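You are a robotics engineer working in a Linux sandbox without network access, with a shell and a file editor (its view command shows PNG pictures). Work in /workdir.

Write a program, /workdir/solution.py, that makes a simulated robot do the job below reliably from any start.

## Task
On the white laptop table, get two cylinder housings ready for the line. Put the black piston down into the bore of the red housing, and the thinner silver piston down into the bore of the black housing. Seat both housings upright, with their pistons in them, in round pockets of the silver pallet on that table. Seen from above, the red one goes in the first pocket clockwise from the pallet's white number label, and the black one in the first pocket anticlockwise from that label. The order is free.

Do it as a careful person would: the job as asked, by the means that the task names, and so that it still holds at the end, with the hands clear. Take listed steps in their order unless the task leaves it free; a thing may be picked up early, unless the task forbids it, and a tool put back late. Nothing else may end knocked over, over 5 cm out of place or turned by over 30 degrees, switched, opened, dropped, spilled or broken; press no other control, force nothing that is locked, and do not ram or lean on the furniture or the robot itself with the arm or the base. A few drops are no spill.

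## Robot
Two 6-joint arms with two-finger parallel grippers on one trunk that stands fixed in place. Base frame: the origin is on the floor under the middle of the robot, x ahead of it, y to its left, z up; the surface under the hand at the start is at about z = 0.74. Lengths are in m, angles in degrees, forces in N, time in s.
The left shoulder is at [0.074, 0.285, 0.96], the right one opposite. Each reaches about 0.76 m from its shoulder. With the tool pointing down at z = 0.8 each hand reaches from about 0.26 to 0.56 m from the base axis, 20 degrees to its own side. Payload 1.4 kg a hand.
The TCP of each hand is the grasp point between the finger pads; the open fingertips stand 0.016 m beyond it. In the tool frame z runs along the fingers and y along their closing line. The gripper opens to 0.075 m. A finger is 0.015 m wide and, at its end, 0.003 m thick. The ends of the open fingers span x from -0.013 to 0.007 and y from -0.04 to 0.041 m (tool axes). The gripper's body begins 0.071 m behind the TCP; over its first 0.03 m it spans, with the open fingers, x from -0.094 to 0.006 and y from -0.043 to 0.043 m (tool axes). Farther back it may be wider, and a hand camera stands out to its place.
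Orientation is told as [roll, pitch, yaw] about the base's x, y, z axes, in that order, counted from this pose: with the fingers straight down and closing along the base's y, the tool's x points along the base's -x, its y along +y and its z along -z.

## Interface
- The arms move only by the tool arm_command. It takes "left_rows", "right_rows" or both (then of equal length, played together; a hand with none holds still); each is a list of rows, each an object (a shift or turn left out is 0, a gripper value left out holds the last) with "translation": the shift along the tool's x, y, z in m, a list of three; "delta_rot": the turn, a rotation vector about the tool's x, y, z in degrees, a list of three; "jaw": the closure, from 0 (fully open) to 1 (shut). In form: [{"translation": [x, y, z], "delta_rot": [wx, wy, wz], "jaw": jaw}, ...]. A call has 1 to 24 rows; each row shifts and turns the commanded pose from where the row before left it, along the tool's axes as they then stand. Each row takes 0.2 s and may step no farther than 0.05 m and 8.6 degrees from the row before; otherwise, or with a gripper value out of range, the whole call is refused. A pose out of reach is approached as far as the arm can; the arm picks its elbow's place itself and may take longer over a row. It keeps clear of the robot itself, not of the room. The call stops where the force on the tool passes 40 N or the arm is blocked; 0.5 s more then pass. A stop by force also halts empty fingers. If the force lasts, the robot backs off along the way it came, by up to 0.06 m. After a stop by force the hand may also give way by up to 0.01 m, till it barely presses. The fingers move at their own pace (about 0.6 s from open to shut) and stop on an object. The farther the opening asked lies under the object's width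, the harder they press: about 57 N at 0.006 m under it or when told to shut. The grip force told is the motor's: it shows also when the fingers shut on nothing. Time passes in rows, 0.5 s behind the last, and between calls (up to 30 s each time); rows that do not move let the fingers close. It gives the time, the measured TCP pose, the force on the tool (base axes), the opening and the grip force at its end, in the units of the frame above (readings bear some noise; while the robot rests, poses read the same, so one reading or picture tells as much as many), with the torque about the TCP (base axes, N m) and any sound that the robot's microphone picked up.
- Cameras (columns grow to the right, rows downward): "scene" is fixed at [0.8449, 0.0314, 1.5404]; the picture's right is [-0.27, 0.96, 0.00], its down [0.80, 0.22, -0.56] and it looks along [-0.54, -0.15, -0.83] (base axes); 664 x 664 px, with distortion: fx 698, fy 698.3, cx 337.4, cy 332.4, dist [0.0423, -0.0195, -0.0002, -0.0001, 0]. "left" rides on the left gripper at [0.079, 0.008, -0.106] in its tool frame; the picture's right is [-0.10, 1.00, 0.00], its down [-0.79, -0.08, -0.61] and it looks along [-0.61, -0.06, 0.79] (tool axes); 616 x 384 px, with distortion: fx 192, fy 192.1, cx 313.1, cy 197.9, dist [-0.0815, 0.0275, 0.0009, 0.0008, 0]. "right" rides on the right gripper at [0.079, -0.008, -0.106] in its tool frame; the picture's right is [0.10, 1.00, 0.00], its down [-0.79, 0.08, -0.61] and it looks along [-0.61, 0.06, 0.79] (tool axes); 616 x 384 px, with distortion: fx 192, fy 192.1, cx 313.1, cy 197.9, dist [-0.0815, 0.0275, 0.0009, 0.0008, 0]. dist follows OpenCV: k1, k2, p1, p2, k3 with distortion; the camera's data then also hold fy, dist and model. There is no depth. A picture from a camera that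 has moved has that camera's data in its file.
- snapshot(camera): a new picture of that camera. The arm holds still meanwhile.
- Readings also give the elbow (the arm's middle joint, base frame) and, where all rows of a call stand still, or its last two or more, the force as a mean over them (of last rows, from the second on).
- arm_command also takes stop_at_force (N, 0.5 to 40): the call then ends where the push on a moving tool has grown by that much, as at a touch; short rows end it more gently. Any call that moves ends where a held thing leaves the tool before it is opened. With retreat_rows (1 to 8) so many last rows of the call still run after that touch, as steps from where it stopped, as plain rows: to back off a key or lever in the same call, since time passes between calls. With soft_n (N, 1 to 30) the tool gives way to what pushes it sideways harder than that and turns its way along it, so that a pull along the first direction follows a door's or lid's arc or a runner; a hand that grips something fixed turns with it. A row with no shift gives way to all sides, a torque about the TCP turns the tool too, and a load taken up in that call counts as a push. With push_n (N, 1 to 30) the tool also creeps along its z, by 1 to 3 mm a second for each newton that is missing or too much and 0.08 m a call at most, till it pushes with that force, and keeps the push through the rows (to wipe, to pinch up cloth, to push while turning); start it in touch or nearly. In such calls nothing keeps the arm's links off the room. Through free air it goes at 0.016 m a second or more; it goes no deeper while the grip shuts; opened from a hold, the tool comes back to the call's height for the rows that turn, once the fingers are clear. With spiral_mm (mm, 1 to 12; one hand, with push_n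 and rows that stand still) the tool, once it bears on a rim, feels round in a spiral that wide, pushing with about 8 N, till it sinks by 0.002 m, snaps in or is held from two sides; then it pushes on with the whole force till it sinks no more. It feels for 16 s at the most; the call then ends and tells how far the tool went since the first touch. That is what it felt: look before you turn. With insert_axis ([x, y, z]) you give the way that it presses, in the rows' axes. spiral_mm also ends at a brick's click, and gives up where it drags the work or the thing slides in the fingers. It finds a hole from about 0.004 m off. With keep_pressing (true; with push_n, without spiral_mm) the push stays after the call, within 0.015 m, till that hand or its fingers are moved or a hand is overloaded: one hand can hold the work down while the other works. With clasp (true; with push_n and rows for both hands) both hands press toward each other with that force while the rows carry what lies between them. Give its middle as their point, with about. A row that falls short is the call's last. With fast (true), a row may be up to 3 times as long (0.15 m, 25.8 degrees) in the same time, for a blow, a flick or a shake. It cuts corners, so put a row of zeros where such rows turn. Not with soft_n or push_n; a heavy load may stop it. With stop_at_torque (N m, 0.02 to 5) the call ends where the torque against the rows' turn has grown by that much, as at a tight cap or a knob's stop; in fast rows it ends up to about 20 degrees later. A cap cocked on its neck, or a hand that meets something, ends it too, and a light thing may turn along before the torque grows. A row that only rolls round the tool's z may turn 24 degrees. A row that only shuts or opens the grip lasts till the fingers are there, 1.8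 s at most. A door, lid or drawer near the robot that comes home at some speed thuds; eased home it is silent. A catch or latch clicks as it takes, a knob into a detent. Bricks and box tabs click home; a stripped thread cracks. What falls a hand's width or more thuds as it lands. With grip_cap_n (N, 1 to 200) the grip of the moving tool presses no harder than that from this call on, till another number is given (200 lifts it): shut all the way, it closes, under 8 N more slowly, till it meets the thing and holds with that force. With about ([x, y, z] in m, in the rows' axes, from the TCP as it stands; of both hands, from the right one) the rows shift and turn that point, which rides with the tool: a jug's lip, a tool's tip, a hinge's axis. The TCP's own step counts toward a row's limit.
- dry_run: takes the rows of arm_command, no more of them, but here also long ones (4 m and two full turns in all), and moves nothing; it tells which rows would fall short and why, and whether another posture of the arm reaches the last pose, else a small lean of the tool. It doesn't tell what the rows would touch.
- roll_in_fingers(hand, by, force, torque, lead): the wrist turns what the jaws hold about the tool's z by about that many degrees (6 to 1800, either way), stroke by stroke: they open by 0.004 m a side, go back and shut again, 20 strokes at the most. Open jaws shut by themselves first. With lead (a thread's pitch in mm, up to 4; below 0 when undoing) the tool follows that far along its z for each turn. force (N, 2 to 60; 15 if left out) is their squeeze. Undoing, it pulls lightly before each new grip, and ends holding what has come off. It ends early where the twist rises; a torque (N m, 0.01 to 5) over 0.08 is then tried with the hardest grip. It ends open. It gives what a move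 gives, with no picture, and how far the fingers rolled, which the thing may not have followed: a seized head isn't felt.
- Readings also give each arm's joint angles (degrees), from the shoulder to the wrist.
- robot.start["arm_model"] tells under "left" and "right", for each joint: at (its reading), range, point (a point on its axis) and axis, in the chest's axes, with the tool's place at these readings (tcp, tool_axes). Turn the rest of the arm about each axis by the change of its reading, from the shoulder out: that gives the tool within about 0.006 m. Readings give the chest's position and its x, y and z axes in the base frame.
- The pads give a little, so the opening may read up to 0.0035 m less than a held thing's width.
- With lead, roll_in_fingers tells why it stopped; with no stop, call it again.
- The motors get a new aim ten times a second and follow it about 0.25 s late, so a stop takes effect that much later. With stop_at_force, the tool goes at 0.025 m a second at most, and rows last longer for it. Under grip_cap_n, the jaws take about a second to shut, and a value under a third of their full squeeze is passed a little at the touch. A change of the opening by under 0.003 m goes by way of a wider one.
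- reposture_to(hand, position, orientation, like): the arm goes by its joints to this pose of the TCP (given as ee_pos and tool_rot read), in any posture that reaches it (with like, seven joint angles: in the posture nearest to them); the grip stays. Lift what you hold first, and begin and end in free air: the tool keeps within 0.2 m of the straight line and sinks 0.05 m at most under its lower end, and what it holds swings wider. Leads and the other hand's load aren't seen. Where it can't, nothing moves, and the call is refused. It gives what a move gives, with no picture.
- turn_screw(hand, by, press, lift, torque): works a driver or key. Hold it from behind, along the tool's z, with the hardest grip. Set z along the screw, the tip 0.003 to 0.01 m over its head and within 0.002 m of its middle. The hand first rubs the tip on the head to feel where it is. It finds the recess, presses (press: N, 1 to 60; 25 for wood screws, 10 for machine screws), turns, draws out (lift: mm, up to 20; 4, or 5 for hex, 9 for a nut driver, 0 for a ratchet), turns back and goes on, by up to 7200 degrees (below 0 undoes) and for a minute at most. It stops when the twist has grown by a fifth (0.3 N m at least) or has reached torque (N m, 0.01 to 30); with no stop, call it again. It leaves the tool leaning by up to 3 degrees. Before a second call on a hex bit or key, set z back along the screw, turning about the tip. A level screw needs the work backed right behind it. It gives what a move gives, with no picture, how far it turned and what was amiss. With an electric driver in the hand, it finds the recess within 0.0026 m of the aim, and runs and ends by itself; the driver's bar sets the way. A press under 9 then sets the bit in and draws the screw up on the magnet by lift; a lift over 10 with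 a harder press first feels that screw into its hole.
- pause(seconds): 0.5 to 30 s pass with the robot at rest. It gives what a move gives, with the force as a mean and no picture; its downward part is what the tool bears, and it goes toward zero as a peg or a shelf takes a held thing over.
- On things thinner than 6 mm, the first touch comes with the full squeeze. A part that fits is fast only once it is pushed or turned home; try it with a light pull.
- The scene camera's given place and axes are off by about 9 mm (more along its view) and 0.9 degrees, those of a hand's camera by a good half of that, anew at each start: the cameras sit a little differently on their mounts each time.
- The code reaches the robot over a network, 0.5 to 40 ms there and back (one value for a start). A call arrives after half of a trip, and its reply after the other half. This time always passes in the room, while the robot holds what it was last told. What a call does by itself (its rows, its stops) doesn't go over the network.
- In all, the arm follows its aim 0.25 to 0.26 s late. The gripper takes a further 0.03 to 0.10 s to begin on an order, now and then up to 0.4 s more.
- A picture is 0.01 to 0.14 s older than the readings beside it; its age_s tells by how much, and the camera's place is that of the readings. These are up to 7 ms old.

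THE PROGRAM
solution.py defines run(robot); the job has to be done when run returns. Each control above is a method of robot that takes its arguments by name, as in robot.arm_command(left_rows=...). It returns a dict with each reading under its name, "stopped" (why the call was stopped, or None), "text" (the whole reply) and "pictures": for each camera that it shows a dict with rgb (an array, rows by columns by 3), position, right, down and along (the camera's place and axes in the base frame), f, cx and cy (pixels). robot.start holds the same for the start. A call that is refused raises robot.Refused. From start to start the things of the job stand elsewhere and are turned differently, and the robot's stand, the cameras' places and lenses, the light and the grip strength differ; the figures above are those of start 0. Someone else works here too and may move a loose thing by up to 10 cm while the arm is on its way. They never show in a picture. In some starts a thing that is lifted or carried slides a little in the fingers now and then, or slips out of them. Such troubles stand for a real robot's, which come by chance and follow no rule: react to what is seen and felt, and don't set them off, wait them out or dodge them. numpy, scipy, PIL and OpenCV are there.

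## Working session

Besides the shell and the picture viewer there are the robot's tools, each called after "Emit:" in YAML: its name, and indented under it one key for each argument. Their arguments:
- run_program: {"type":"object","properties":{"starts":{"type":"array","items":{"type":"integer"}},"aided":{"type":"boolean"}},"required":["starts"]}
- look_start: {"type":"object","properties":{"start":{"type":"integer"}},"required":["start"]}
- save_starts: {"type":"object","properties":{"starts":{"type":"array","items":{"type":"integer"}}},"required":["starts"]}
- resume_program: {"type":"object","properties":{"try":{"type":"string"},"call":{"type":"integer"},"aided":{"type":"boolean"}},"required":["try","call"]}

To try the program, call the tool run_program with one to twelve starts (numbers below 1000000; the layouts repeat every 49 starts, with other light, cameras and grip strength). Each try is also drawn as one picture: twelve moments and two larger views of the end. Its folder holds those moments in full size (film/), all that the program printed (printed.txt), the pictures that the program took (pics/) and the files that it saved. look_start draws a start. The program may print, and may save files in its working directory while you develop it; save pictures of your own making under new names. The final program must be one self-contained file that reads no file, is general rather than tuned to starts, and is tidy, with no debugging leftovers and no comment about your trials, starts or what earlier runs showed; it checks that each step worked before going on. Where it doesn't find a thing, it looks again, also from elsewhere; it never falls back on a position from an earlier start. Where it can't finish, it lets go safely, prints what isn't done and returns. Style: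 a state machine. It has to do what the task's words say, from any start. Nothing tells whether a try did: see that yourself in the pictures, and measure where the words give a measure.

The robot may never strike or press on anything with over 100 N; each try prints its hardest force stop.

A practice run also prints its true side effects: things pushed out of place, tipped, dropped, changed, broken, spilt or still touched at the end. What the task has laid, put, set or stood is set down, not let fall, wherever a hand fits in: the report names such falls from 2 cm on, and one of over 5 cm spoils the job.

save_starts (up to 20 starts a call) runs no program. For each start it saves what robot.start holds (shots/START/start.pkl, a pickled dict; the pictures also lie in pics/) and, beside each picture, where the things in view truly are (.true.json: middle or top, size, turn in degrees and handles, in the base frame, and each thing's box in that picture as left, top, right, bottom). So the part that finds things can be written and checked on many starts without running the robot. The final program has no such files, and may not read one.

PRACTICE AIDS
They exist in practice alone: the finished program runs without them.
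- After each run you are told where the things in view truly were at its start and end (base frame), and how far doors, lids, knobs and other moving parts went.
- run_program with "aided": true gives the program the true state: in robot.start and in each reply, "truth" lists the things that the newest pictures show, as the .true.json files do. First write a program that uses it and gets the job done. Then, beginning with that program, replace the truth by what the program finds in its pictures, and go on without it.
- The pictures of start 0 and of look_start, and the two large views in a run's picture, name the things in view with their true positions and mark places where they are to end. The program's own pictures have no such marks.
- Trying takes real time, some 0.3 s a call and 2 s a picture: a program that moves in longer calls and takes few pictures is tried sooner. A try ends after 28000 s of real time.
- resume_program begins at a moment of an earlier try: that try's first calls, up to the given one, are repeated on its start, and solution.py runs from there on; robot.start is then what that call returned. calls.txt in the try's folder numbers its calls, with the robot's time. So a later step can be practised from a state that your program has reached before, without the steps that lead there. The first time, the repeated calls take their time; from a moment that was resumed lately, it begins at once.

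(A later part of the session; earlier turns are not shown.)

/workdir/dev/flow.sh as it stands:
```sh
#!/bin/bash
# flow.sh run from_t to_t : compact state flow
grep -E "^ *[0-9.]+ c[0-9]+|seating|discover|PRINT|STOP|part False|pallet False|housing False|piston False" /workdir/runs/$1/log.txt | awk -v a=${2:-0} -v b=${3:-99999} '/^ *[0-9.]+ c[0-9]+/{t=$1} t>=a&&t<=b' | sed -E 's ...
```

Emit:
run_program:
  starts: [279,280,281,282,284,285,286,287,288,289,290,291]
  aided: true

```text
start 279: the program ran to its end; ended at 251 s after 187 calls; force stops 0; side effects: none; picture: runs/046_start279/film.png
truly, at the start (base frame, m): large piston middle [0.529, -0.356, 0.752], turned -107.0 degrees; housing red top [0.602, -0.32, 0.743], turned -17.0 degrees; small piston middle [0.506, -0.296, 0.752], turned -155.0 degrees; housing black top [0.415, -0.243, 0.743], turned 51.0 degrees; large-bore housing middle [0.602, -0.32, 0.752], turned -27.0 degrees; fourth pocket of pallet 04 top [0.41, 0.073, 0.777], turned 126.0 degrees; small-bore housing middle [0.415, -0.243, 0.753], turned 145.0 degrees; second pocket of pallet 04 top [0.32, 0.008, 0.777], turned 126.0 degrees; carrier pallet middle [0.385, 0.013, 0.76], turned 126.0 degrees; laptop lid middle [0.358, -0.624, 0.869], turned to 125.1 degrees (shut 0.0, open 135.0); laptop middle [0.228, -0.484, 0.752], turned -137.0 degrees; charging plug middle [0.235, -0.668, 0.752], turned -137.0 degrees; network plug tab middle [0.344, -0.321, 0.765], turned to -0.0 degrees (shut 0.0, open 18.0); network lead middle [0.514, -0.152, 0.746]; network plug middle [0.344, -0.32, 0.754], turned -137.0 degrees; charging lead middle [0.369, -0.724, 0.745]
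truly, at the end (base frame, m): large piston middle [0.411, 0.073, 0.792], turned -56.0 degrees; housing red top [0.411, 0.073, 0.78], turned 33.0 degrees; small piston middle [0.321, 0.009, 0.792], turned -93.0 degrees; housing black top [0.321, 0.009, 0.78], turned 24.0 degrees; large-bore housing middle [0.411, 0.073, 0.789], turned 23.0 degrees; fourth pocket of pallet 04 top [0.412, 0.074, 0.777], turned 125.0 degrees; small-bore housing middle [0.321, 0.009, 0.789], turned 118.0 degrees; second pocket of pallet 04 top [0.321, 0.01, 0.777], turned 125.0 degrees; laptop lid middle [0.358, -0.624, 0.868], turned to 125.2 degrees (shut 0.0, open 135.0); network plug tab middle [0.344, -0.321, 0.765], turned to -0.0 degrees (shut 0.0, open 18.0); laptop middle [0.228, -0.484, 0.752], turned -137.0 degrees; network plug middle [0.344, -0.32, 0.754], turned -137.0 degrees; large-bore housing middle [0.516, -0.445, 0.752], turned 135.0 degrees; charging plug middle [0.235, -0.668, 0.752], turned -137.0 degrees
truly, parts that move: laptop lid turns from 0 (shut) to 135 (open) degrees: 125.1 at the start, 125.1 to 125.2 on the way, 125.2 at the end; network plug tab turns from 0 (shut) to 18 (open) degrees: -0 at the start, -0 to -0 on the way, -0 at the end; air pressure knob turns from 0 (shut) to 240 (open) degrees: 180 at the start, 180 to 180 on the way, 180 at the end
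the red housing is not seated
Done: both housings are in their pockets, each with its piston.

start 280: the program ran to its end; ended at 195 s after 135 calls; force stops 0; side effects: none; picture: runs/046_start280/film.png
truly, at the start (base frame, m): large piston middle [0.612, -0.346, 0.752], turned -111.0 degrees; housing red top [0.557, -0.273, 0.743], turned -88.0 degrees; small piston middle [0.52, -0.32, 0.752], turned 149.0 degrees; housing black top [0.468, -0.226, 0.743], turned -126.0 degrees; large-bore housing middle [0.557, -0.273, 0.752], turned -98.0 degrees; fourth pocket of pallet 04 top [0.393, 0.02, 0.777], turned 174.0 degrees; small-bore housing middle [0.468, -0.226, 0.752], turned -32.0 degrees; second pocket of pallet 04 top [0.382, -0.091, 0.777], turned 174.0 degrees; carrier pallet middle [0.421, -0.04, 0.76], turned 174.0 degrees; network plug tab middle [0.379, -0.285, 0.765], turned to -0.0 degrees (shut 0.0, open 18.0); network plug middle [0.379, -0.285, 0.754], turned -137.0 degrees; laptop middle [0.263, -0.448, 0.752], turned -137.0 degrees; network lead middle [0.549, -0.116, 0.745]; laptop lid middle [0.394, -0.588, 0.869], turned to 125.1 degrees (shut 0.0, open 135.0); large-bore housing middle [0.552, -0.41, 0.752], turned 135.0 degrees
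truly, at the end (base frame, m): large piston middle [0.395, 0.02, 0.792], turned -64.0 degrees; housing red top [0.394, 0.02, 0.78], turned -50.0 degrees; small piston middle [0.381, -0.091, 0.792], turned -178.0 degrees; housing black top [0.381, -0.091, 0.78], turned -82.0 degrees; large-bore housing middle [0.394, 0.02, 0.789], turned -60.0 degrees; fourth pocket of pallet 04 top [0.394, 0.02, 0.777], turned 174.0 degrees; small-bore housing middle [0.381, -0.091, 0.789], turned 12.0 degrees; second pocket of pallet 04 top [0.382, -0.091, 0.777], turned 174.0 degrees; laptop lid middle [0.394, -0.588, 0.869], turned to 125.1 degrees (shut 0.0, open 135.0); laptop middle [0.263, -0.448, 0.752], turned -137.0 degrees; network plug tab middle [0.379, -0.285, 0.765], turned to -0.0 degrees (shut 0.0, open 18.0); network plug middle [0.379, -0.285, 0.754], turned -137.0 degrees
truly, parts that move: network plug tab turns from 0 (shut) to 18 (open) degrees: -0 at the start, -0 to -0 on the way, -0 at the end; laptop lid turns from 0 (shut) to 135 (open) degrees: 125.1 at the start, 125.1 to 125.1 on the way, 125.1 at the end; air pressure knob turns from 0 (shut) to 240 (open) degrees: 180 at the start, 180 to 180 on the way, 180 at the end
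Done: both housings are in their pockets, each with its piston.

start 281: the program ran to its end; ended at 224 s after 164 calls; force stops 1, the hardest at 40 N; side effects: none; picture: runs/046_start281/film.png
truly, at the start (base frame, m): large piston middle [0.655, -0.207, 0.752], turned 73.0 degrees; housing red top [0.624, -0.284, 0.743], turned -128.0 degrees; small piston middle [0.555, -0.308, 0.752], turned 168.0 degrees; housing black top [0.418, -0.237, 0.744], turned 133.0 degrees; large-bore housing middle [0.624, -0.284, 0.752], turned -138.0 degrees; fourth pocket of pallet 04 top [0.339, -0.176, 0.777], turned -43.0 degrees; small-bore housing middle [0.418, -0.236, 0.754], turned -133.0 degrees; second pocket of pallet 04 top [0.415, -0.095, 0.777], turned -43.0 degrees; laptop middle [0.263, -0.448, 0.752], turned -137.0 degrees; laptop lid middle [0.394, -0.588, 0.869], turned to 125.1 degrees (shut 0.0, open 135.0); network plug tab middle [0.379, -0.285, 0.765], turned to -0.0 degrees (shut 0.0, open 18.0); carrier pallet middle [0.352, -0.112, 0.76], turned -43.0 degrees; network plug middle [0.379, -0.285, 0.754], turned -137.0 degrees; large-bore housing middle [0.552, -0.41, 0.752], turned 135.0 degrees; network lead middle [0.55, -0.117, 0.745]
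truly, at the end (base frame, m): large piston middle [0.338, -0.176, 0.792], turned 87.0 degrees; housing red top [0.339, -0.176, 0.78], turned -108.0 degrees; small piston middle [0.415, -0.095, 0.792], turned 171.0 degrees; housing black top [0.415, -0.095, 0.78], turned 44.0 degrees; large-bore housing middle [0.339, -0.176, 0.789], turned -118.0 degrees; fourth pocket of pallet 04 top [0.34, -0.175, 0.777], turned -43.0 degrees; small-bore housing middle [0.415, -0.095, 0.789], turned 138.0 degrees; second pocket of pallet 04 top [0.415, -0.094, 0.777], turned -43.0 degrees; laptop lid middle [0.394, -0.59, 0.868], turned to 125.5 degrees (shut 0.0, open 135.0); laptop middle [0.264, -0.449, 0.752], turned -137.0 degrees; network plug tab middle [0.381, -0.286, 0.765], turned to -0.0 degrees (shut 0.0, open 18.0); network plug middle [0.381, -0.286, 0.754], turned -137.0 degrees
truly, parts that move: laptop lid turns from 0 (shut) to 135 (open) degrees: 125.1 at the start, 125.1 to 125.5 on the way, 125.5 at the end; network plug tab turns from 0 (shut) to 18 (open) degrees: -0 at the start, -0 to -0 on the way, -0 at the end; air pressure knob turns from 0 (shut) to 240 (open) degrees: 180 at the start, 180 to 180 on the way, 180 at the end
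grip: stopped in row 1 (right hand): the force on the tool passed its limit at 40 N (the readings are from after the stop); the commanded pose is now the measured one
Done: both housings are in their pockets, each with its piston.

start 282: the program ran to its end; ended at 206 s after 136 calls; force stops 0; side effects: none; picture: runs/046_start282/film.png
truly, at the start (base frame, m): large piston middle [0.598, -0.219, 0.752], turned -113.0 degrees; housing red top [0.502, -0.321, 0.743], turned -73.0 degrees; small piston middle [0.413, -0.338, 0.752], turned 108.0 degrees; housing black top [0.336, -0.22, 0.743], turned 26.0 degrees; large-bore housing middle [0.502, -0.321, 0.752], turned -83.0 degrees; fourth pocket of pallet 04 top [0.246, 0.074, 0.777], turned -134.0 degrees; small-bore housing middle [0.336, -0.22, 0.752], turned 120.0 degrees; second pocket of pallet 04 top [0.327, -0.003, 0.777], turned -134.0 degrees; carrier pallet middle [0.31, 0.06, 0.76], turned -134.0 degrees; network plug tab middle [0.273, -0.25, 0.765], turned to -0.0 degrees (shut 0.0, open 18.0); network plug middle [0.273, -0.25, 0.754], turned -137.0 degrees; laptop lid middle [0.288, -0.553, 0.869], turned to 125.1 degrees (shut 0.0, open 135.0); network lead middle [0.443, -0.081, 0.745]; laptop middle [0.157, -0.413, 0.752], turned -137.0 degrees; large-bore housing middle [0.445, -0.375, 0.752], turned 135.0 degrees; air pressure knob middle [0.716, 0.09, 0.943], turned to 180.0 degrees (shut 0.0, open 240.0)
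truly, at the end (base frame, m): large piston middle [0.247, 0.074, 0.792], turned -21.0 degrees; housing red top [0.247, 0.074, 0.78], turned -50.0 degrees; small piston middle [0.326, -0.003, 0.792], turned 166.0 degrees; housing black top [0.326, -0.003, 0.78], turned 109.0 degrees; large-bore housing middle [0.247, 0.074, 0.789], turned -60.0 degrees; fourth pocket of pallet 04 top [0.247, 0.074, 0.777], turned -134.0 degrees; small-bore housing middle [0.326, -0.003, 0.789], turned -157.0 degrees; second pocket of pallet 04 top [0.327, -0.002, 0.777], turned -134.0 degrees; laptop lid middle [0.288, -0.553, 0.869], turned to 125.2 degrees (shut 0.0, open 135.0); laptop middle [0.157, -0.413, 0.752], turned -137.0 degrees; network plug tab middle [0.273, -0.25, 0.765], turned to -0.0 degrees (shut 0.0, open 18.0); network plug middle [0.273, -0.25, 0.754], turned -137.0 degrees; large-bore housing middle [0.445, -0.375, 0.752], turned 135.0 degrees
truly, parts that move: network plug tab turns from 0 (shut) to 18 (open) degrees: -0 at the start, -0 to -0 on the way, -0 at the end; laptop lid turns from 0 (shut) to 135 (open) degrees: 125.1 at the start, 125.1 to 125.2 on the way, 125.2 at the end; air pressure knob turns from 0 (shut) to 240 (open) degrees: 180 at the start, 180 to 180 on the way, 180 at the end
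Done: both housings are in their pockets, each with its piston.

start 284: the program ran to its end; ended at 201 s after 141 calls; force stops 0; side effects: none; picture: runs/046_start284/film.png
truly, at the start (base frame, m): large piston middle [0.672, -0.223, 0.752], turned -2.0 degrees; housing red top [0.534, -0.227, 0.743], turned -63.0 degrees; small piston middle [0.511, -0.327, 0.752], turned -142.0 degrees; housing black top [0.369, -0.217, 0.743], turned 74.0 degrees; large-bore housing middle [0.534, -0.227, 0.752], turned -73.0 degrees; fourth pocket of pallet 04 top [0.385, 0.018, 0.777], turned 134.0 degrees; small-bore housing middle [0.369, -0.217, 0.752], turned 168.0 degrees; second pocket of pallet 04 top [0.304, -0.059, 0.777], turned 134.0 degrees; network plug tab middle [0.308, -0.285, 0.765], turned to -0.0 degrees (shut 0.0, open 18.0); network plug middle [0.309, -0.285, 0.754], turned -137.0 degrees; carrier pallet middle [0.368, -0.045, 0.76], turned 134.0 degrees; laptop middle [0.192, -0.448, 0.752], turned -137.0 degrees; large-bore housing middle [0.481, -0.41, 0.752], turned 135.0 degrees; laptop lid middle [0.323, -0.588, 0.869], turned to 125.1 degrees (shut 0.0, open 135.0); network lead middle [0.479, -0.116, 0.746]; paper sheet middle [0.721, -0.371, 0.74]
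truly, at the end (base frame, m): large piston middle [0.384, 0.017, 0.792], turned 40.0 degrees; housing red top [0.384, 0.017, 0.78], turned -29.0 degrees; small piston middle [0.304, -0.059, 0.792], turned -87.0 degrees; housing black top [0.304, -0.059, 0.78], turned 105.0 degrees; large-bore housing middle [0.384, 0.017, 0.789], turned -39.0 degrees; fourth pocket of pallet 04 top [0.385, 0.018, 0.777], turned 134.0 degrees; small-bore housing middle [0.304, -0.059, 0.789], turned -161.0 degrees; second pocket of pallet 04 top [0.304, -0.058, 0.777], turned 134.0 degrees; laptop lid middle [0.323, -0.588, 0.868], turned to 125.2 degrees (shut 0.0, open 135.0); laptop middle [0.192, -0.448, 0.752], turned -137.0 degrees; network plug tab middle [0.308, -0.285, 0.765], turned to -0.0 degrees (shut 0.0, open 18.0); network plug middle [0.309, -0.285, 0.754], turned -137.0 degrees; large-bore housing middle [0.481, -0.41, 0.752], turned 135.0 degrees
truly, parts that move: network plug tab turns from 0 (shut) to 18 (open) degrees: -0 at the start, -0 to -0 on the way, -0 at the end; laptop lid turns from 0 (shut) to 135 (open) degrees: 125.1 at the start, 125.1 to 125.2 on the way, 125.2 at the end; air pressure knob turns from 0 (shut) to 240 (open) degrees: 180 at the start, 180 to 180 on the way, 180 at the end
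Done: both housings are in their pockets, each with its piston.

start 285: the program ran to its end; ended at 189 s after 132 calls; force stops 0; side effects: none; picture: runs/046_start285/film.png
truly, at the start (base frame, m): large piston middle [0.617, -0.307, 0.752], turned -141.0 degrees; housing red top [0.638, -0.143, 0.743], turned 14.0 degrees; small piston middle [0.585, -0.261, 0.752], turned 42.0 degrees; housing black top [0.568, -0.329, 0.743], turned 22.0 degrees; large-bore housing middle [0.638, -0.143, 0.752], turned 4.0 degrees; fourth pocket of pallet 04 top [0.364, 0.111, 0.777], turned -161.0 degrees; small-bore housing middle [0.568, -0.329, 0.752], turned 116.0 degrees; second pocket of pallet 04 top [0.4, 0.006, 0.777], turned -161.0 degrees; laptop lid middle [0.358, -0.553, 0.869], turned to 125.1 degrees (shut 0.0, open 135.0); carrier pallet middle [0.414, 0.069, 0.76], turned -161.0 degrees; charging lead middle [0.369, -0.654, 0.745]; laptop middle [0.228, -0.413, 0.752], turned -137.0 degrees; power brick middle [0.455, -0.783, 0.755], turned 83.0 degrees; network lead middle [0.514, -0.081, 0.745]; network plug tab middle [0.344, -0.25, 0.765], turned to -0.0 degrees (shut 0.0, open 18.0); network plug middle [0.344, -0.25, 0.754], turned -137.0 degrees
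truly, at the end (base frame, m): large piston middle [0.365, 0.112, 0.792], turned -93.0 degrees; housing red top [0.365, 0.112, 0.78], turned 54.0 degrees; small piston middle [0.399, 0.007, 0.792], turned 82.0 degrees; housing black top [0.399, 0.007, 0.78], turned 66.0 degrees; large-bore housing middle [0.365, 0.112, 0.789], turned 44.0 degrees; fourth pocket of pallet 04 top [0.365, 0.113, 0.777], turned -162.0 degrees; small-bore housing middle [0.399, 0.007, 0.789], turned 160.0 degrees; second pocket of pallet 04 top [0.4, 0.007, 0.777], turned -162.0 degrees; laptop lid middle [0.358, -0.553, 0.869], turned to 125.1 degrees (shut 0.0, open 135.0); laptop middle [0.228, -0.413, 0.752], turned -137.0 degrees; network plug middle [0.344, -0.25, 0.754], turned -137.0 degrees
truly, parts that move: laptop lid turns from 0 (shut) to 135 (open) degrees: 125.1 at the start, 125.1 to 125.1 on the way, 125.1 at the end; network plug tab turns from 0 (shut) to 18 (open) degrees: -0 at the start, -0 to -0 on the way, -0 at the end; air pressure knob turns from 0 (shut) to 240 (open) degrees: 180 at the start, 180 to 180 on the way, 180 at the end; pressure needle turns from 0 (shut) to 240 (open) degrees: 180.1 at the start, 180.1 to 180.1 on the way, 180.1 at the end
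Done: both housings are in their pockets, each with its piston.

start 286: the program ran to its end; ended at 178 s after 125 calls; force stops 0; side effects: none; picture: runs/046_start286/film.png
truly, at the start (base frame, m): large piston middle [0.7, -0.181, 0.752], turned 85.0 degrees; housing red top [0.61, -0.229, 0.743], turned 82.0 degrees; small piston middle [0.536, -0.201, 0.752], turned -98.0 degrees; housing black top [0.49, -0.17, 0.743], turned 119.0 degrees; large-bore housing middle [0.61, -0.229, 0.752], turned 72.0 degrees; fourth pocket of pallet 04 top [0.345, 0.035, 0.777], turned 162.0 degrees; small-bore housing middle [0.49, -0.17, 0.752], turned -147.0 degrees; second pocket of pallet 04 top [0.311, -0.071, 0.777], turned 162.0 degrees; carrier pallet middle [0.36, -0.029, 0.76], turned 162.0 degrees; laptop middle [0.263, -0.378, 0.752], turned -137.0 degrees; network plug tab middle [0.379, -0.215, 0.765], turned to -0.0 degrees (shut 0.0, open 18.0); network plug middle [0.379, -0.214, 0.754], turned -137.0 degrees; laptop lid middle [0.394, -0.518, 0.869], turned to 125.1 degrees (shut 0.0, open 135.0); large-bore housing middle [0.552, -0.339, 0.752], turned 135.0 degrees; network lead middle [0.549, -0.046, 0.745]
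truly, at the end (base frame, m): large piston middle [0.345, 0.034, 0.792], turned 108.0 degrees; housing red top [0.344, 0.034, 0.78], turned 123.0 degrees; small piston middle [0.31, -0.072, 0.792], turned -48.0 degrees; housing black top [0.31, -0.071, 0.78], turned 143.0 degrees; large-bore housing middle [0.344, 0.034, 0.789], turned 113.0 degrees; fourth pocket of pallet 04 top [0.345, 0.035, 0.777], turned 162.0 degrees; small-bore housing middle [0.31, -0.071, 0.789], turned -123.0 degrees; second pocket of pallet 04 top [0.311, -0.071, 0.777], turned 162.0 degrees; laptop lid middle [0.394, -0.518, 0.869], turned to 125.1 degrees (shut 0.0, open 135.0); laptop middle [0.263, -0.378, 0.752], turned -137.0 degrees; network plug tab middle [0.379, -0.215, 0.765], turned to -0.0 degrees (shut 0.0, open 18.0)
truly, parts that move: network plug tab turns from 0 (shut) to 18 (open) degrees: -0 at the start, -0 to -0 on the way, -0 at the end; laptop lid turns from 0 (shut) to 135 (open) degrees: 125.1 at the start, 125.1 to 125.1 on the way, 125.1 at the end
Done: both housings are in their pockets, each with its piston.

start 287: the program ran to its end; ended at 407 s after 247 calls; force stops 0; side effects: none; picture: runs/046_start287/film.png
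truly, at the start (base frame, m): large piston middle [0.726, -0.059, 0.752], turned -19.0 degrees; housing red top [0.646, -0.111, 0.743], turned -135.0 degrees; small piston middle [0.52, -0.387, 0.752], turned 127.0 degrees; housing black top [0.588, -0.289, 0.743], turned 161.0 degrees; large-bore housing middle [0.646, -0.111, 0.752], turned -145.0 degrees; fourth pocket of pallet 04 top [0.441, 0.016, 0.777], turned -47.0 degrees; small-bore housing middle [0.588, -0.289, 0.752], turned -106.0 degrees; second pocket of pallet 04 top [0.522, 0.092, 0.777], turned -47.0 degrees; carrier pallet middle [0.458, 0.079, 0.76], turned -47.0 degrees; network plug tab middle [0.379, -0.215, 0.765], turned to -0.0 degrees (shut 0.0, open 18.0); network plug middle [0.379, -0.214, 0.754], turned -137.0 degrees; laptop middle [0.263, -0.378, 0.752], turned -137.0 degrees; laptop lid middle [0.394, -0.518, 0.869], turned to 125.1 degrees (shut 0.0, open 135.0); network lead middle [0.549, -0.046, 0.745]; large-bore housing middle [0.552, -0.339, 0.752], turned 135.0 degrees
truly, at the end (base frame, m): large piston middle [0.447, 0.017, 0.792], turned 27.0 degrees; housing red top [0.447, 0.017, 0.78], turned -99.0 degrees; small piston middle [0.526, 0.096, 0.792], turned 108.0 degrees; housing black top [0.526, 0.096, 0.78], turned -123.0 degrees; large-bore housing middle [0.447, 0.017, 0.789], turned -109.0 degrees; fourth pocket of pallet 04 top [0.448, 0.018, 0.777], turned -45.0 degrees; small-bore housing middle [0.526, 0.096, 0.789], turned -29.0 degrees; second pocket of pallet 04 top [0.526, 0.097, 0.777], turned -45.0 degrees; laptop lid middle [0.395, -0.519, 0.867], turned to 126.3 degrees (shut 0.0, open 135.0); laptop middle [0.263, -0.378, 0.752], turned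 -137.0 degrees; network plug tab middle [0.379, -0.215, 0.765], turned to -0.0 degrees (shut 0.0, open 18.0)
truly, parts that move: network plug tab turns from 0 (shut) to 18 (open) degrees: -0 at the start, -0 to -0 on the way, -0 at the end; laptop lid turns from 0 (shut) to 135 (open) degrees: 125.1 at the start, 81.8 to 126.3 on the way, 126.3 at the end; air pressure knob turns from 0 (shut) to 240 (open) degrees: 180 at the start, 180 to 180 on the way, 180 at the end
Done: both housings are in their pockets, each with its piston.

start 288: the program ran to its end; ended at 303 s after 180 calls; force stops 0; side effects: none; picture: runs/046_start288/film.png
truly, at the start (base frame, m): large piston middle [0.681, -0.257, 0.752], turned 155.0 degrees; housing red top [0.59, -0.295, 0.743], turned 39.0 degrees; small piston middle [0.518, -0.48, 0.752], turned -155.0 degrees; housing black top [0.459, -0.245, 0.743], turned -116.0 degrees; large-bore housing middle [0.59, -0.295, 0.752], turned 29.0 degrees; fourth pocket of pallet 04 top [0.415, 0.091, 0.777], turned 130.0 degrees; small-bore housing middle [0.459, -0.245, 0.752], turned -22.0 degrees; second pocket of pallet 04 top [0.33, 0.02, 0.777], turned 130.0 degrees; carrier pallet middle [0.394, 0.029, 0.76], turned 130.0 degrees; network plug tab middle [0.379, -0.285, 0.765], turned to -0.0 degrees (shut 0.0, open 18.0); network plug middle [0.379, -0.285, 0.754], turned -137.0 degrees; laptop middle [0.263, -0.448, 0.752], turned -137.0 degrees; laptop lid middle [0.394, -0.588, 0.869], turned to 125.1 degrees (shut 0.0, open 135.0); large-bore housing middle [0.552, -0.41, 0.752], turned 135.0 degrees; network lead middle [0.549, -0.116, 0.745]
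truly, at the end (base frame, m): large piston middle [0.414, 0.09, 0.792], turned -164.0 degrees; housing red top [0.414, 0.091, 0.78], turned 86.0 degrees; small piston middle [0.33, 0.02, 0.792], turned -158.0 degrees; housing black top [0.329, 0.02, 0.78], turned -58.0 degrees; large-bore housing middle [0.414, 0.091, 0.789], turned 76.0 degrees; fourth pocket of pallet 04 top [0.415, 0.091, 0.777], turned 130.0 degrees; small-bore housing middle [0.329, 0.02, 0.789], turned 36.0 degrees; second pocket of pallet 04 top [0.33, 0.02, 0.777], turned 130.0 degrees; laptop lid middle [0.395, -0.59, 0.867], turned to 126.7 degrees (shut 0.0, open 135.0); laptop middle [0.263, -0.448, 0.752], turned -137.0 degrees; network plug tab middle [0.379, -0.285, 0.765], turned to -0.0 degrees (shut 0.0, open 18.0); network plug middle [0.379, -0.285, 0.754], turned -137.0 degrees
truly, parts that move: network plug tab turns from 0 (shut) to 18 (open) degrees: -0 at the start, -0 to -0 on the way, -0 at the end; laptop lid turns from 0 (shut) to 135 (open) degrees: 125.1 at the start, 81.7 to 127.3 on the way, 126.7 at the end; air pressure knob turns from 0 (shut) to 240 (open) degrees: 180 at the start, 180 to 180 on the way, 180 at the end
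Done: both housings are in their pockets, each with its piston.

start 289: the program ran to its end; ended at 515 s after 283 calls; force stops 0; side effects: none; picture: runs/046_start289/film.png
truly, at the start (base frame, m): large piston middle [0.554, -0.272, 0.752], turned 47.0 degrees; housing red top [0.612, -0.131, 0.743], turned 105.0 degrees; small piston middle [0.511, -0.375, 0.752], turned 0.0 degrees; housing black top [0.4, -0.131, 0.75], turned -90.0 degrees; large-bore housing middle [0.612, -0.131, 0.752], turned 95.0 degrees; fourth pocket of pallet 04 top [0.456, 0.038, 0.777], turned 32.0 degrees; small-bore housing middle [0.4, -0.134, 0.759], turned 3.0 degrees; second pocket of pallet 04 top [0.398, 0.133, 0.777], turned 32.0 degrees; laptop lid middle [0.323, -0.518, 0.869], turned to 125.1 degrees (shut 0.0, open 135.0); carrier pallet middle [0.397, 0.068, 0.76], turned 32.0 degrees; laptop middle [0.192, -0.378, 0.752], turned -137.0 degrees; network lead middle [0.481, -0.049, 0.746]; network plug tab middle [0.308, -0.215, 0.765], turned to -0.0 degrees (shut 0.0, open 18.0); network plug middle [0.309, -0.214, 0.754], turned -137.0 degrees; large-bore housing middle [0.481, -0.339, 0.752], turned 135.0 degrees
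truly, at the end (base frame, m): large piston middle [0.454, 0.037, 0.792], turned 91.0 degrees; housing red top [0.455, 0.038, 0.78], turned 129.0 degrees; small piston middle [0.4, 0.135, 0.798], turned 139.0 degrees; housing black top [0.398, 0.132, 0.78], turned -1.0 degrees; large-bore housing middle [0.455, 0.038, 0.789], turned 119.0 degrees; fourth pocket of pallet 04 top [0.456, 0.038, 0.777], turned 31.0 degrees; small-bore housing middle [0.398, 0.132, 0.789], turned 93.0 degrees; second pocket of pallet 04 top [0.398, 0.133, 0.777], turned 31.0 degrees; laptop lid middle [0.324, -0.518, 0.868], turned to 125.7 degrees (shut 0.0, open 135.0); laptop middle [0.192, -0.378, 0.752], turned -137.0 degrees; network plug tab middle [0.308, -0.215, 0.765], turned to -0.0 degrees (shut 0.0, open 18.0); network plug middle [0.309, -0.214, 0.754], turned -137.0 degrees; large-bore housing middle [0.481, -0.339, 0.752], turned 135.0 degrees
truly, parts that move: laptop lid turns from 0 (shut) to 135 (open) degrees: 125.1 at the start, 125.1 to 125.7 on the way, 125.7 at the end; network plug tab turns from 0 (shut) to 18 (open) degrees: -0 at the start, -0 to -0 on the way, -0 at the end; air pressure knob turns from 0 (shut) to 240 (open) degrees: 180 at the start, 180 to 180 on the way, 180 at the end
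put_aside: something holds the arm back
put_aside: something holds the arm back
the silver piston is not seated
Not done: the silver piston is not in its place.

start 290: the program ran to its end; ended at 181 s after 135 calls; force stops 0; side effects: none; picture: runs/046_start290/film.png
truly, at the start (base frame, m): large piston middle [0.651, -0.262, 0.752], turned 15.0 degrees; housing red top [0.507, -0.299, 0.743], turned 141.0 degrees; small piston middle [0.588, -0.329, 0.752], turned 89.0 degrees; housing black top [0.52, -0.205, 0.743], turned -109.0 degrees; large-bore housing middle [0.507, -0.299, 0.752], turned 131.0 degrees; fourth pocket of pallet 04 top [0.381, -0.166, 0.777], turned -45.0 degrees; small-bore housing middle [0.52, -0.205, 0.752], turned -15.0 degrees; second pocket of pallet 04 top [0.46, -0.088, 0.777], turned -45.0 degrees; network plug tab middle [0.379, -0.285, 0.765], turned to -0.0 degrees (shut 0.0, open 18.0); carrier pallet middle [0.397, -0.103, 0.76], turned -45.0 degrees; network plug middle [0.379, -0.285, 0.754], turned -137.0 degrees; laptop middle [0.263, -0.448, 0.752], turned -137.0 degrees; laptop lid middle [0.394, -0.588, 0.869], turned to 125.1 degrees (shut 0.0, open 135.0); large-bore housing middle [0.552, -0.41, 0.752], turned 135.0 degrees; network lead middle [0.549, -0.116, 0.745]; charging lead middle [0.405, -0.689, 0.745]
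truly, at the end (base frame, m): large piston middle [0.38, -0.167, 0.792], turned 22.0 degrees; housing red top [0.381, -0.166, 0.78], turned 165.0 degrees; small piston middle [0.459, -0.088, 0.792], turned 115.0 degrees; housing black top [0.459, -0.088, 0.78], turned -94.0 degrees; large-bore housing middle [0.381, -0.166, 0.789], turned 155.0 degrees; fourth pocket of pallet 04 top [0.381, -0.166, 0.777], turned -45.0 degrees; small-bore housing middle [0.459, -0.088, 0.789], turned 0.0 degrees; second pocket of pallet 04 top [0.46, -0.088, 0.777], turned -45.0 degrees; laptop lid middle [0.394, -0.588, 0.869], turned to 125.1 degrees (shut 0.0, open 135.0); laptop middle [0.263, -0.448, 0.752], turned -137.0 degrees; network plug tab middle [0.379, -0.285, 0.765], turned to -0.0 degrees (shut 0.0, open 18.0); network plug middle [0.379, -0.285, 0.754], turned -137.0 degrees
truly, parts that move: network plug tab turns from 0 (shut) to 18 (open) degrees: -0 at the start, -0 to -0 on the way, -0 at the end; laptop lid turns from 0 (shut) to 135 (open) degrees: 125.1 at the start, 125.1 to 125.1 on the way, 125.1 at the end; air pressure knob turns from 0 (shut) to 240 (open) degrees: 180 at the start, 180 to 180 on the way, 180 at the end
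Done: both housings are in their pockets, each with its piston.

start 291: the program ran to its end; ended at 289 s after 182 calls; force stops 0; side effects: none; picture: runs/046_start291/film.png
truly, at the start (base frame, m): large piston middle [0.709, -0.217, 0.752], turned 174.0 degrees; housing red top [0.621, -0.339, 0.743], turned 120.0 degrees; small piston middle [0.519, -0.481, 0.752], turned 96.0 degrees; housing black top [0.377, -0.189, 0.743], turned 161.0 degrees; large-bore housing middle [0.621, -0.339, 0.752], turned 110.0 degrees; fourth pocket of pallet 04 top [0.437, 0.091, 0.777], turned 171.0 degrees; small-bore housing middle [0.377, -0.189, 0.752], turned -105.0 degrees; second pocket of pallet 04 top [0.419, -0.018, 0.777], turned 171.0 degrees; network plug tab middle [0.379, -0.285, 0.765], turned to -0.0 degrees (shut 0.0, open 18.0); network plug middle [0.379, -0.285, 0.754], turned -137.0 degrees; laptop middle [0.263, -0.448, 0.752], turned -137.0 degrees; laptop lid middle [0.394, -0.588, 0.869], turned to 125.1 degrees (shut 0.0, open 135.0); carrier pallet middle [0.462, 0.03, 0.76], turned 171.0 degrees; large-bore housing middle [0.552, -0.41, 0.752], turned 135.0 degrees; network lead middle [0.549, -0.116, 0.745]
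truly, at the end (base frame, m): large piston middle [0.439, 0.092, 0.792], turned -147.0 degrees; housing red top [0.438, 0.092, 0.78], turned 167.0 degrees; small piston middle [0.419, -0.017, 0.792], turned 95.0 degrees; housing black top [0.419, -0.017, 0.78], turned 157.0 degrees; large-bore housing middle [0.438, 0.092, 0.789], turned 157.0 degrees; fourth pocket of pallet 04 top [0.439, 0.093, 0.777], turned 170.0 degrees; small-bore housing middle [0.419, -0.017, 0.789], turned -109.0 degrees; second pocket of pallet 04 top [0.419, -0.017, 0.777], turned 170.0 degrees; laptop lid middle [0.396, -0.591, 0.866], turned to 126.9 degrees (shut 0.0, open 135.0); laptop middle [0.263, -0.448, 0.752], turned -137.0 degrees; network plug tab middle [0.379, -0.285, 0.765], turned to -0.0 degrees (shut 0.0, open 18.0); network plug middle [0.379, -0.285, 0.754], turned -137.0 degrees
truly, parts that move: network plug tab turns from 0 (shut) to 18 (open) degrees: -0 at the start, -0 to -0 on the way, -0 at the end; laptop lid turns from 0 (shut) to 135 (open) degrees: 125.1 at the start, 81.3 to 126.9 on the way, 126.9 at the end; air pressure knob turns from 0 (shut) to 240 (open) degrees: 180 at the start, 180 to 180 on the way, 180 at the end
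Done: both housings are in their pockets, each with its piston.
```

```bash
cd /workdir/dev; ./flow.sh 046_start289 | fold -w 200; echo; cat src/70_job.py | sed -n 1,300p
```

```text
0 survey None r|disc True [616. -114.7 740. ] 0|disc True [404.2 -113.4 747.3] 21|disc True [485.2 -323.1 740. ] 0|disc True [558.1 -256.2 740. ] 0|disc True [515.1 -358.8 740. ] 0|7 choose None r|7 c
alibrate bh r|33 choose bh r|33 approach bh r|50 grip bh r|53 lift bh r|56 carry bh r|56 put_aside bh r|PRINT put_aside: something holds the arm back|59 recover bh r|64 carry bh r|64 put_aside bh r|PR
INT put_aside: something holds the arm back|67 recover bh r|72 carry bh r|72 put_aside bh r|81 choose bh r|81 approach bh r|90 grip bh r|93 lift bh r|96 carry bh r|101 align bh r|106 land bh r|108 sli
de bh r|113 release bh r|116 inspect bh r|seating 0.73 TRUE [1. 1. 12.] t0|117 choose bh r|117 approach rh r|130 grip rh r|132 lift rh r|135 carry rh r|138 align rh r|145 land rh r|147 slide rh r|151 
release rh r|154 inspect rh r|seating 0.48 TRUE [0. 1. 12.] t0|155 choose rh r|155 approach sp r|172 grip sp r|175 lift sp r|178 carry sp r|187 align sp r|189 land sp r|191 slide sp r|194 release sp r
|197 inspect sp r|seating 0.44 TRUE [0. 0. 12.] t0|p False (array([0., -1., 9.]), 12.8) TRUE [ 2. 2. 21.] t18|seating 0.79 TRUE [0. 0. 12.] t0|p False (array([0.5, 0.5, 7. ]), 12.5) TRUE [2. 2. 21.] t
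18|seating 0.45 TRUE [0. 0. 12.] t0|p False (array([1. , 0.5, 6. ]), 8.9) TRUE [2. 2. 21.] t18|seating 0.62 TRUE [0. 0. 12.] t0|p False (array([-0.5, 1. , 8. ]), 12.3) TRUE [2. 2. 21.] t18|PRINT the s
p is not seated|209 search sp r|disc no|209 search sp r|disc True [410.2 157.1 810.4] 100|214 choose sp r|229 calibrate sp l|243 choose sp l|251 approach bp r|264 grip bp r|267 lift bp r|269 carry bp 
r|273 align bp r|282 land bp r|284 slide bp r|288 release bp r|291 inspect bp r|seating 0.63 TRUE [-1. 0. 12.] t0|292 choose bp r|304 examine sp l|310 choose sp l|310 approach sp l|339 choose sp l|339
 approach sp l|350 choose sp l|350 approach sp l|356 choose sp l|356 approach sp l|part False |366 examine sp l|370 choose sp l|370 approach sp l|376 choose sp l|376 approach sp l|387 choose sp l|387 
approach sp l|397 choose sp l|397 approach sp l|part False |402 search sp l|disc True [402.5 146.9 807.3] 41|409 choose sp l|409 approach sp l|419 choose sp l|419 approach sp l|425 choose sp l|425 app
roach sp l|434 choose sp l|434 examine sp l|439 choose sp l|439 approach sp l|464 choose sp l|464 approach sp l|474 choose sp l|474 approach sp l|483 choose sp l|483 approach sp l|498 choose sp l|498 
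give_up sp l|498 choose sp l|498 inspect bh l|seating 0.43 TRUE [0. -1. 12.] t0|508 choose bh l|508 finish None l|PRINT Not done: the sp is not in its place.|

# ---------------------------------------------------------------- the job

JOB = (RED_HOUSING, BLACK_HOUSING, BLACK_PISTON, SILVER_PISTON)
PARKED = np.array([30, -25, 95, 70, 0, 0]) * DEG
# The distance, lean and roll of each look at the pallet.
CALIBRATION_LOOKS = ((0.27, 0, 0), (0.21, 25, 30), (0.17, 5, -20), (0.24, 35, -30), (0.2, -10, 40), (0.3, 15, 0))
# Places in the cell's frame; the views of them together cover the table.
LOOKOUTS = np.array([(110, 80), (-20, -70), (-130, -90), (300, 40), (120, 300), (310, 260), (260, -200),
                     (-120, 330)]) * MM
SEEK = {FAR: 25 * MM, NEAR: 8 * MM, AT_PART: 4 * MM}                 # how far around a part is sought from each stop
HOVER = np.array([0, 20 * MM, 0])
# Where a part's foot is when it has landed well: least and most ahead, most above.
LANDED = {"housing": (-16 * MM, 0, 6.5 * MM), "piston": (-11 * MM, -1 * MM, 2.5 * MM)}
IN_BORE = -4 * MM                                                    # how far a piston's foot must sink from there
AT_FAR_WALL = {1: 2 * MM, -1: -1.5 * MM}                             # how far ahead it then reads, going out or in
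INSPECTIONS = ((20, 0), (40, 0), (20, 45), (20, -45))                # lean, and bearing aside
IN_PLANE = (SWING, WRIST_YAW, ROLL)                                  # the joints that rest during a slide
LID_TIPPED, LID_TOLERANCE = 78 * DEG, 4 * DEG                        # tipped so, the laptop's lid overhangs no part
VISITS_A_PART = {"choose": 24, "search": 36, "examine": 10, "grip": 8, "recover": 8, None: 16}
MOST_STATES = 600
TROUBLES = (Interrupted, ValueError, cv2.error)                      # a move cut short, or a fit that breaks down


class Job:
    """The state machine: each state is a method that returns the next state, or None at the end."""

    def __init__(self, robot):
        self.robot, self.world = robot, World()
        self.arms = [Arm(robot, side) for side in ("right", "left")]
        self.scene_pose = None
        self.part = self.grasp = self.hold = self.step = None
        self.visits, self.outlooks = Counter(), Counter()
        self.examined, self.confirmed, self.given_up = {}, set(), set()
        self.way_out = []
        self.margin = 20 * MM
        self.tried_at = None                        # where the pallet stood when the held part failed to go in
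        self.lid_home = self.lid_goal = None        # the angles at which the laptop's lid was found and is wished

    def run(self):
        state = self.survey
        for _ in range(MOST_STATES):
            name = state.__name__
            self.visits[name, self.part] += 1
            if self.visits[name, self.part] > VISITS_A_PART.get(name, VISITS_A_PART[None]):
                state = self.give_up
            try:
                state = state()
            except TROUBLES as reason:
                print(f"{name}: {reason}")
                state = self.recover
            if state is None:
                break
        self.finish()

    # ------------------------------------------------------------ means that the states share

    @property
    def planner(self):
        return Planner(self.arm, self.world)

    @property
    def observer(self):
        return Observer(self.arm, self.world)

    @property
    def load(self):
        return np.zeros((0, 4)) if self.hold is None else load_spheres(self.part, self.hold)

    @property
    def held(self):
        return [] if self.hold is None else [(self.part, self.arm.tool @ self.hold)]

    @property
    def detour(self):
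        """What it costs to set the part down for a new grip; more with each time."""
        return DETOUR_COST * (1 + self.visits["put_aside", self.part])

    @property
    def progress(self):
        """How far ahead of and above its hole the held part's foot is."""
        return self.step.progress((self.arm.tool @ self.hold)[:3, 3], self.planner.entry(self.part))

    def has_part(self):
        return -4.5 * MM < self.arm.width - self.part.grip_width < 3 * MM

    @property
    def well_known(self):
        """Whether this arm has examined the part where it now stands."""
        return self.examined.get(self.part) is self.arm

    @property
    def lid_to_swing(self):
        """Whether the laptop's lid is not as it is wished, and there are tries left."""
        amiss = self.lid_goal is not None and abs(self.world.laptop.angle - self.lid_goal) > LID_TOLERANCE
        return amiss and self.visits["sight_lid", self.part] < 6

    def go(self, goal):
        """Travel to a posture round all that is in the way; if the arm is stopped, the way out leads a little back."""
        arm = self.arm
        postures = self.planner.way(goal, self.margin if arm.calibrated else 45 * MM, self.load)
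        if postures is None:
            arm.stopped_at.append(goal)
            raise Interrupted("no clear way")
        try:
            arm.travel(postures, 0.6)
        except Interrupted:
            reached = length(postures - arm.joints).argmin()
            self.way_out = [tool_pose(arm.base, posture) for posture in postures[:reached][::-1][:2]]
            raise

    def go_to_see(self, place, distance, lean, roll=0.0, side=0.0):
        """Take the hand's camera to where it sees a place; whether there is such a posture."""
        margin = self.margin if self.arm.calibrated else 45 * MM
        posture = self.planner.viewpoint(place, distance, lean, roll, side, margin, self.load)
        if posture is not None:
            self.go(posture)
        return posture is not None

    def withdraw(self):
        """Take the hand back out the way it came in."""
        while self.way_out:
            self.arm.move(self.way_out.pop(0), 0.4)

    def back_off(self):
        """Withdraw the hand, and move it a little up, or up and in toward the shoulder, if it is more at ease there."""
        arm = self.arm
        self.withdraw()
        inward, up = np.array([(0, 0), (0, 20), (12, 20), (25, 20), (25, 0)]).T * MM
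        tools = shifted(arm.tool, np.outer(up, Z) - np.outer(inward, heading(arm.joints[SWING])))
        costs = self.planner.strain(solve_joints(arm.base, tools), arm.width, (self.margin,) * 2, load=self.load)
        arm.move(tools[np.argmin(costs + 40 * inward)], in_air=False)
        arm.anchor()

    def park(self):
        self.go(parked(self.arm) + self.arm.offsets[:6])

    def change_to(self, arm):
        if arm is not self.arm:
            self.park()
            self.arm = arm

    def change_to_nearer(self, place):
        usable = [arm for arm in self.arms if arm is self.arm or (arm.calibrated and self.hold is None)]
        self.change_to(min(usable, key=lambda arm: length(place - arm.base) + 0.1 * (arm is not self.arm)))

    def scene_view(self):
        picture = self.robot.snapshot(camera="scene")["pictures"]["scene"]
        return View(picture, camera_pose(picture) if self.scene_pose is None else self.scene_pose)

    def next_outlook(self, thing, place):
        """One more view in which to seek a thing, each time from somewhere else.

        With it come the middle and half the size of the square to search, and the least merit of a find.
        """
        rounds, number = divmod(self.outlooks[thing], 3 + len(LOOKOUTS))
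        self.outlooks[thing] += 1
        if number == 2 or (number < 2 and place is None):
            self.park()
            return self.scene_view(), carry(self.world.cell, Cell.work_middle), 0.45, POSSIBLE
        if number > 2:
            place = carry(self.world.cell, [*LOOKOUTS[number - 3], 0.01])
        if number > 0:
            self.change_to_nearer(place)
            self.go_to_see(place, 0.22, (10 + 15 * rounds) * DEG)
        return self.arm.look().without(self.held), place, 0.14, LIKELY if rounds else SURE

    def slide_tool(self, step):
        """The tool's pose for a step of the slide, but not so deep that the fingertips enter the hole."""
        ahead, up, share = step
        deepest = max(finger_height(self.hold) - 2 * MM, 7.5 * MM)
        return self.step.tool(self.hold, self.planner.entry(self.part), (ahead, max(up, -deepest), share))

    def press(self, steps, pace):
        """Play steps of the slide; the progress that it has then made."""
        self.arm.travel([self.arm.posture(self.slide_tool(step)) for step in steps], pace, IN_PLANE, in_air=False)
        return self.progress

    def leave(self, state):
        """Lift the held part well clear of its hole before going on to a state."""
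        self.arm.rise(max(30 * MM - self.progress[1], 5 * MM))
        return state

    def note_loose(self, pose):
        """Note that the part has left the hand, and where it is."""
        self.world.parts[self.part], self.hold = pose, None
        self.confirmed.clear()

    def note_placed(self):
        """Note that the part should now be in its place, which is still to be seen."""
        self.note_loose(self.world.seat(self.part))
        self.world.placed.add(self.part)

    # ------------------------------------------------------------ the states

    def survey(self):
        """Draw both arms back, then find the furniture, the pallet and the parts in the scene camera's picture."""
        for arm in self.arms:
            arm.travel([parked(arm)], 0.8, in_air=False)
            arm.anchor()
        view = self.scene_view()
        fit = search_cell(view)
        if fit.support < 0.28:
            return self.survey
        middle = fit.pose @ frame(Cell.work_middle)
        self.world.cell = levelled(middle, TABLE_Z) @ frame(-Cell.work_middle)
        self.scene_pose = view.pose = levelled(middle, TABLE_Z) @ inverse(middle) @ view.pose
        centre = carry(self.world.cell, Cell.work_middle)
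        fit = search_pallet(view, centre, 0.4)
        if fit.support > PALLET_SUPPORT:
            self.world.move_pallet(fit.pose)
        for least, part in itertools.product((SURE, POSSIBLE), PARTS):
            if part not in self.world.parts:
                discover(view, self.world, part, centre, 0.4, least)
        return self.choose

    def choose(self):
        """Take up the next part that can be taken: housings first, found before unfound, the farther pocket first."""
        world = self.world
        if world.pallet is None:
            return self.find_pallet
        waiting = [part for part in JOB if part not in world.placed | self.given_up
                   and (part.kind == "housing" or world.housing_for[part] in world.placed)]
        waiting.sort(key=lambda part: (part.kind, part not in world.parts,
                                       -length(world.seat(part)[:2, 3] - self.arm.base[:2])))
        unchecked = [part for part in JOB[::-1] if part in world.placed - self.confirmed - self.given_up
                     and world.housing_for.get(part, part) in world.placed]
        if not waiting and not unchecked:
            self.part, self.lid_goal = None, self.lid_home
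        if self.lid_to_swing:
            return self.sight_lid
        if not waiting:
            self.part = unchecked[0] if unchecked else None
            return self.inspect if unchecked else None
        for part in waiting:
            self.part = part
            state = self.plan_grasp() if part in world.parts else self.search
            if state:
                break
        return (state or self.search) if self.arm.calibrated else self.calibrate

    def plan_grasp(self):
        """Plan the grasp, with the other arm if that does much better; the state that follows, if there is one."""
        world, part = self.world, self.part
        other, = (arm for arm in self.arms if arm is not self.arm)
        by_lid = self.lid_goal is None and world.lid_zone().distance(world.parts[part][:3, 3]) < 40 * MM
        bent_too = self.well_known and not by_lid
        self.grasp = self.planner.grasp(part, self.detour, bent_too)
        if self.grasp.cost > 4:
            grasp = Planner(other, world).grasp(part, self.detour, bent_too and self.grasp.cost == np.inf)
            if grasp.cost + 2 < self.grasp.cost:
                self.change_to(other)
                self.grasp = grasp
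        lying = part.kind == "housing" and abs(world.parts[part][2, 2]) < 0.7
        end_in_doubt = lying and part not in world.ends_told and self.visits["examine", part] < 4
        if end_in_doubt or (self.grasp.cost > HARD_GRASP and not self.well_known):
            return self.examine
        if by_lid and (self.grasp.cost > RISKY_GRASP or len(world.failed_grips[part]) > 1):
            return self.tip_lid
        return self.approach if np.isfinite(self.grasp.cost) else None

    def calibrate(self):
        """Learn how the camera sits on the hand from the fingers, and the joints' offsets from views of the pallet."""
        arm, pallet, mounted, looks = self.arm, self.world.pallet, False, 0
        arm.set_opening(FULL_OPEN)
        for distance, lean, roll in CALIBRATION_LOOKS:
            if not self.go_to_see(pallet[:3, 3], distance, lean * DEG, roll * DEG):
                continue
            view = arm.look()
            mounted = mounted or arm.find_mount(view)
            fit = search_pallet(view.without(self.world.on_pallet().items()), pallet[:3, 3], 0.06)
            if mounted and fit.support > PALLET_SUPPORT:
                arm.correct(view, fit, pallet, WHOLE_POSE, PALLET_NOISE)
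                looks += 1
            if looks == 3:
                arm.keep_calibration()
                self.world.trunk = frame(arm.base - arm.shoulder)
                return self.choose
        self.outlooks[Pallet] = 2
        return self.find_pallet

    def find_pallet(self):
        """Look once more for the pallet, which is not where it was thought to be."""
        pallet = self.world.pallet
        self.outlooks[Pallet] = max(self.outlooks[Pallet], 1)
        view, centre, half, _ = self.next_outlook(Pallet, None if pallet is None else pallet[:3, 3])
        fit = search_pallet(view, centre, half)
        if fit.support < PALLET_SUPPORT:
            return self.find_pallet
        self.world.move_pallet(fit.pose)
        self.outlooks[Pallet] = 0
        if self.hold is None:
            return self.choose
        return self.carry if self.visits["find_pallet", self.part] % 3 else self.put_aside

    def search(self):
        """Look once more for a part that is not where it was thought to be."""
        self.examined.pop(self.part, None)
        if self.outlooks[self.part] == 3 + len(LOOKOUTS):
            if self.lid_goal is None and self.arm.calibrated:
```

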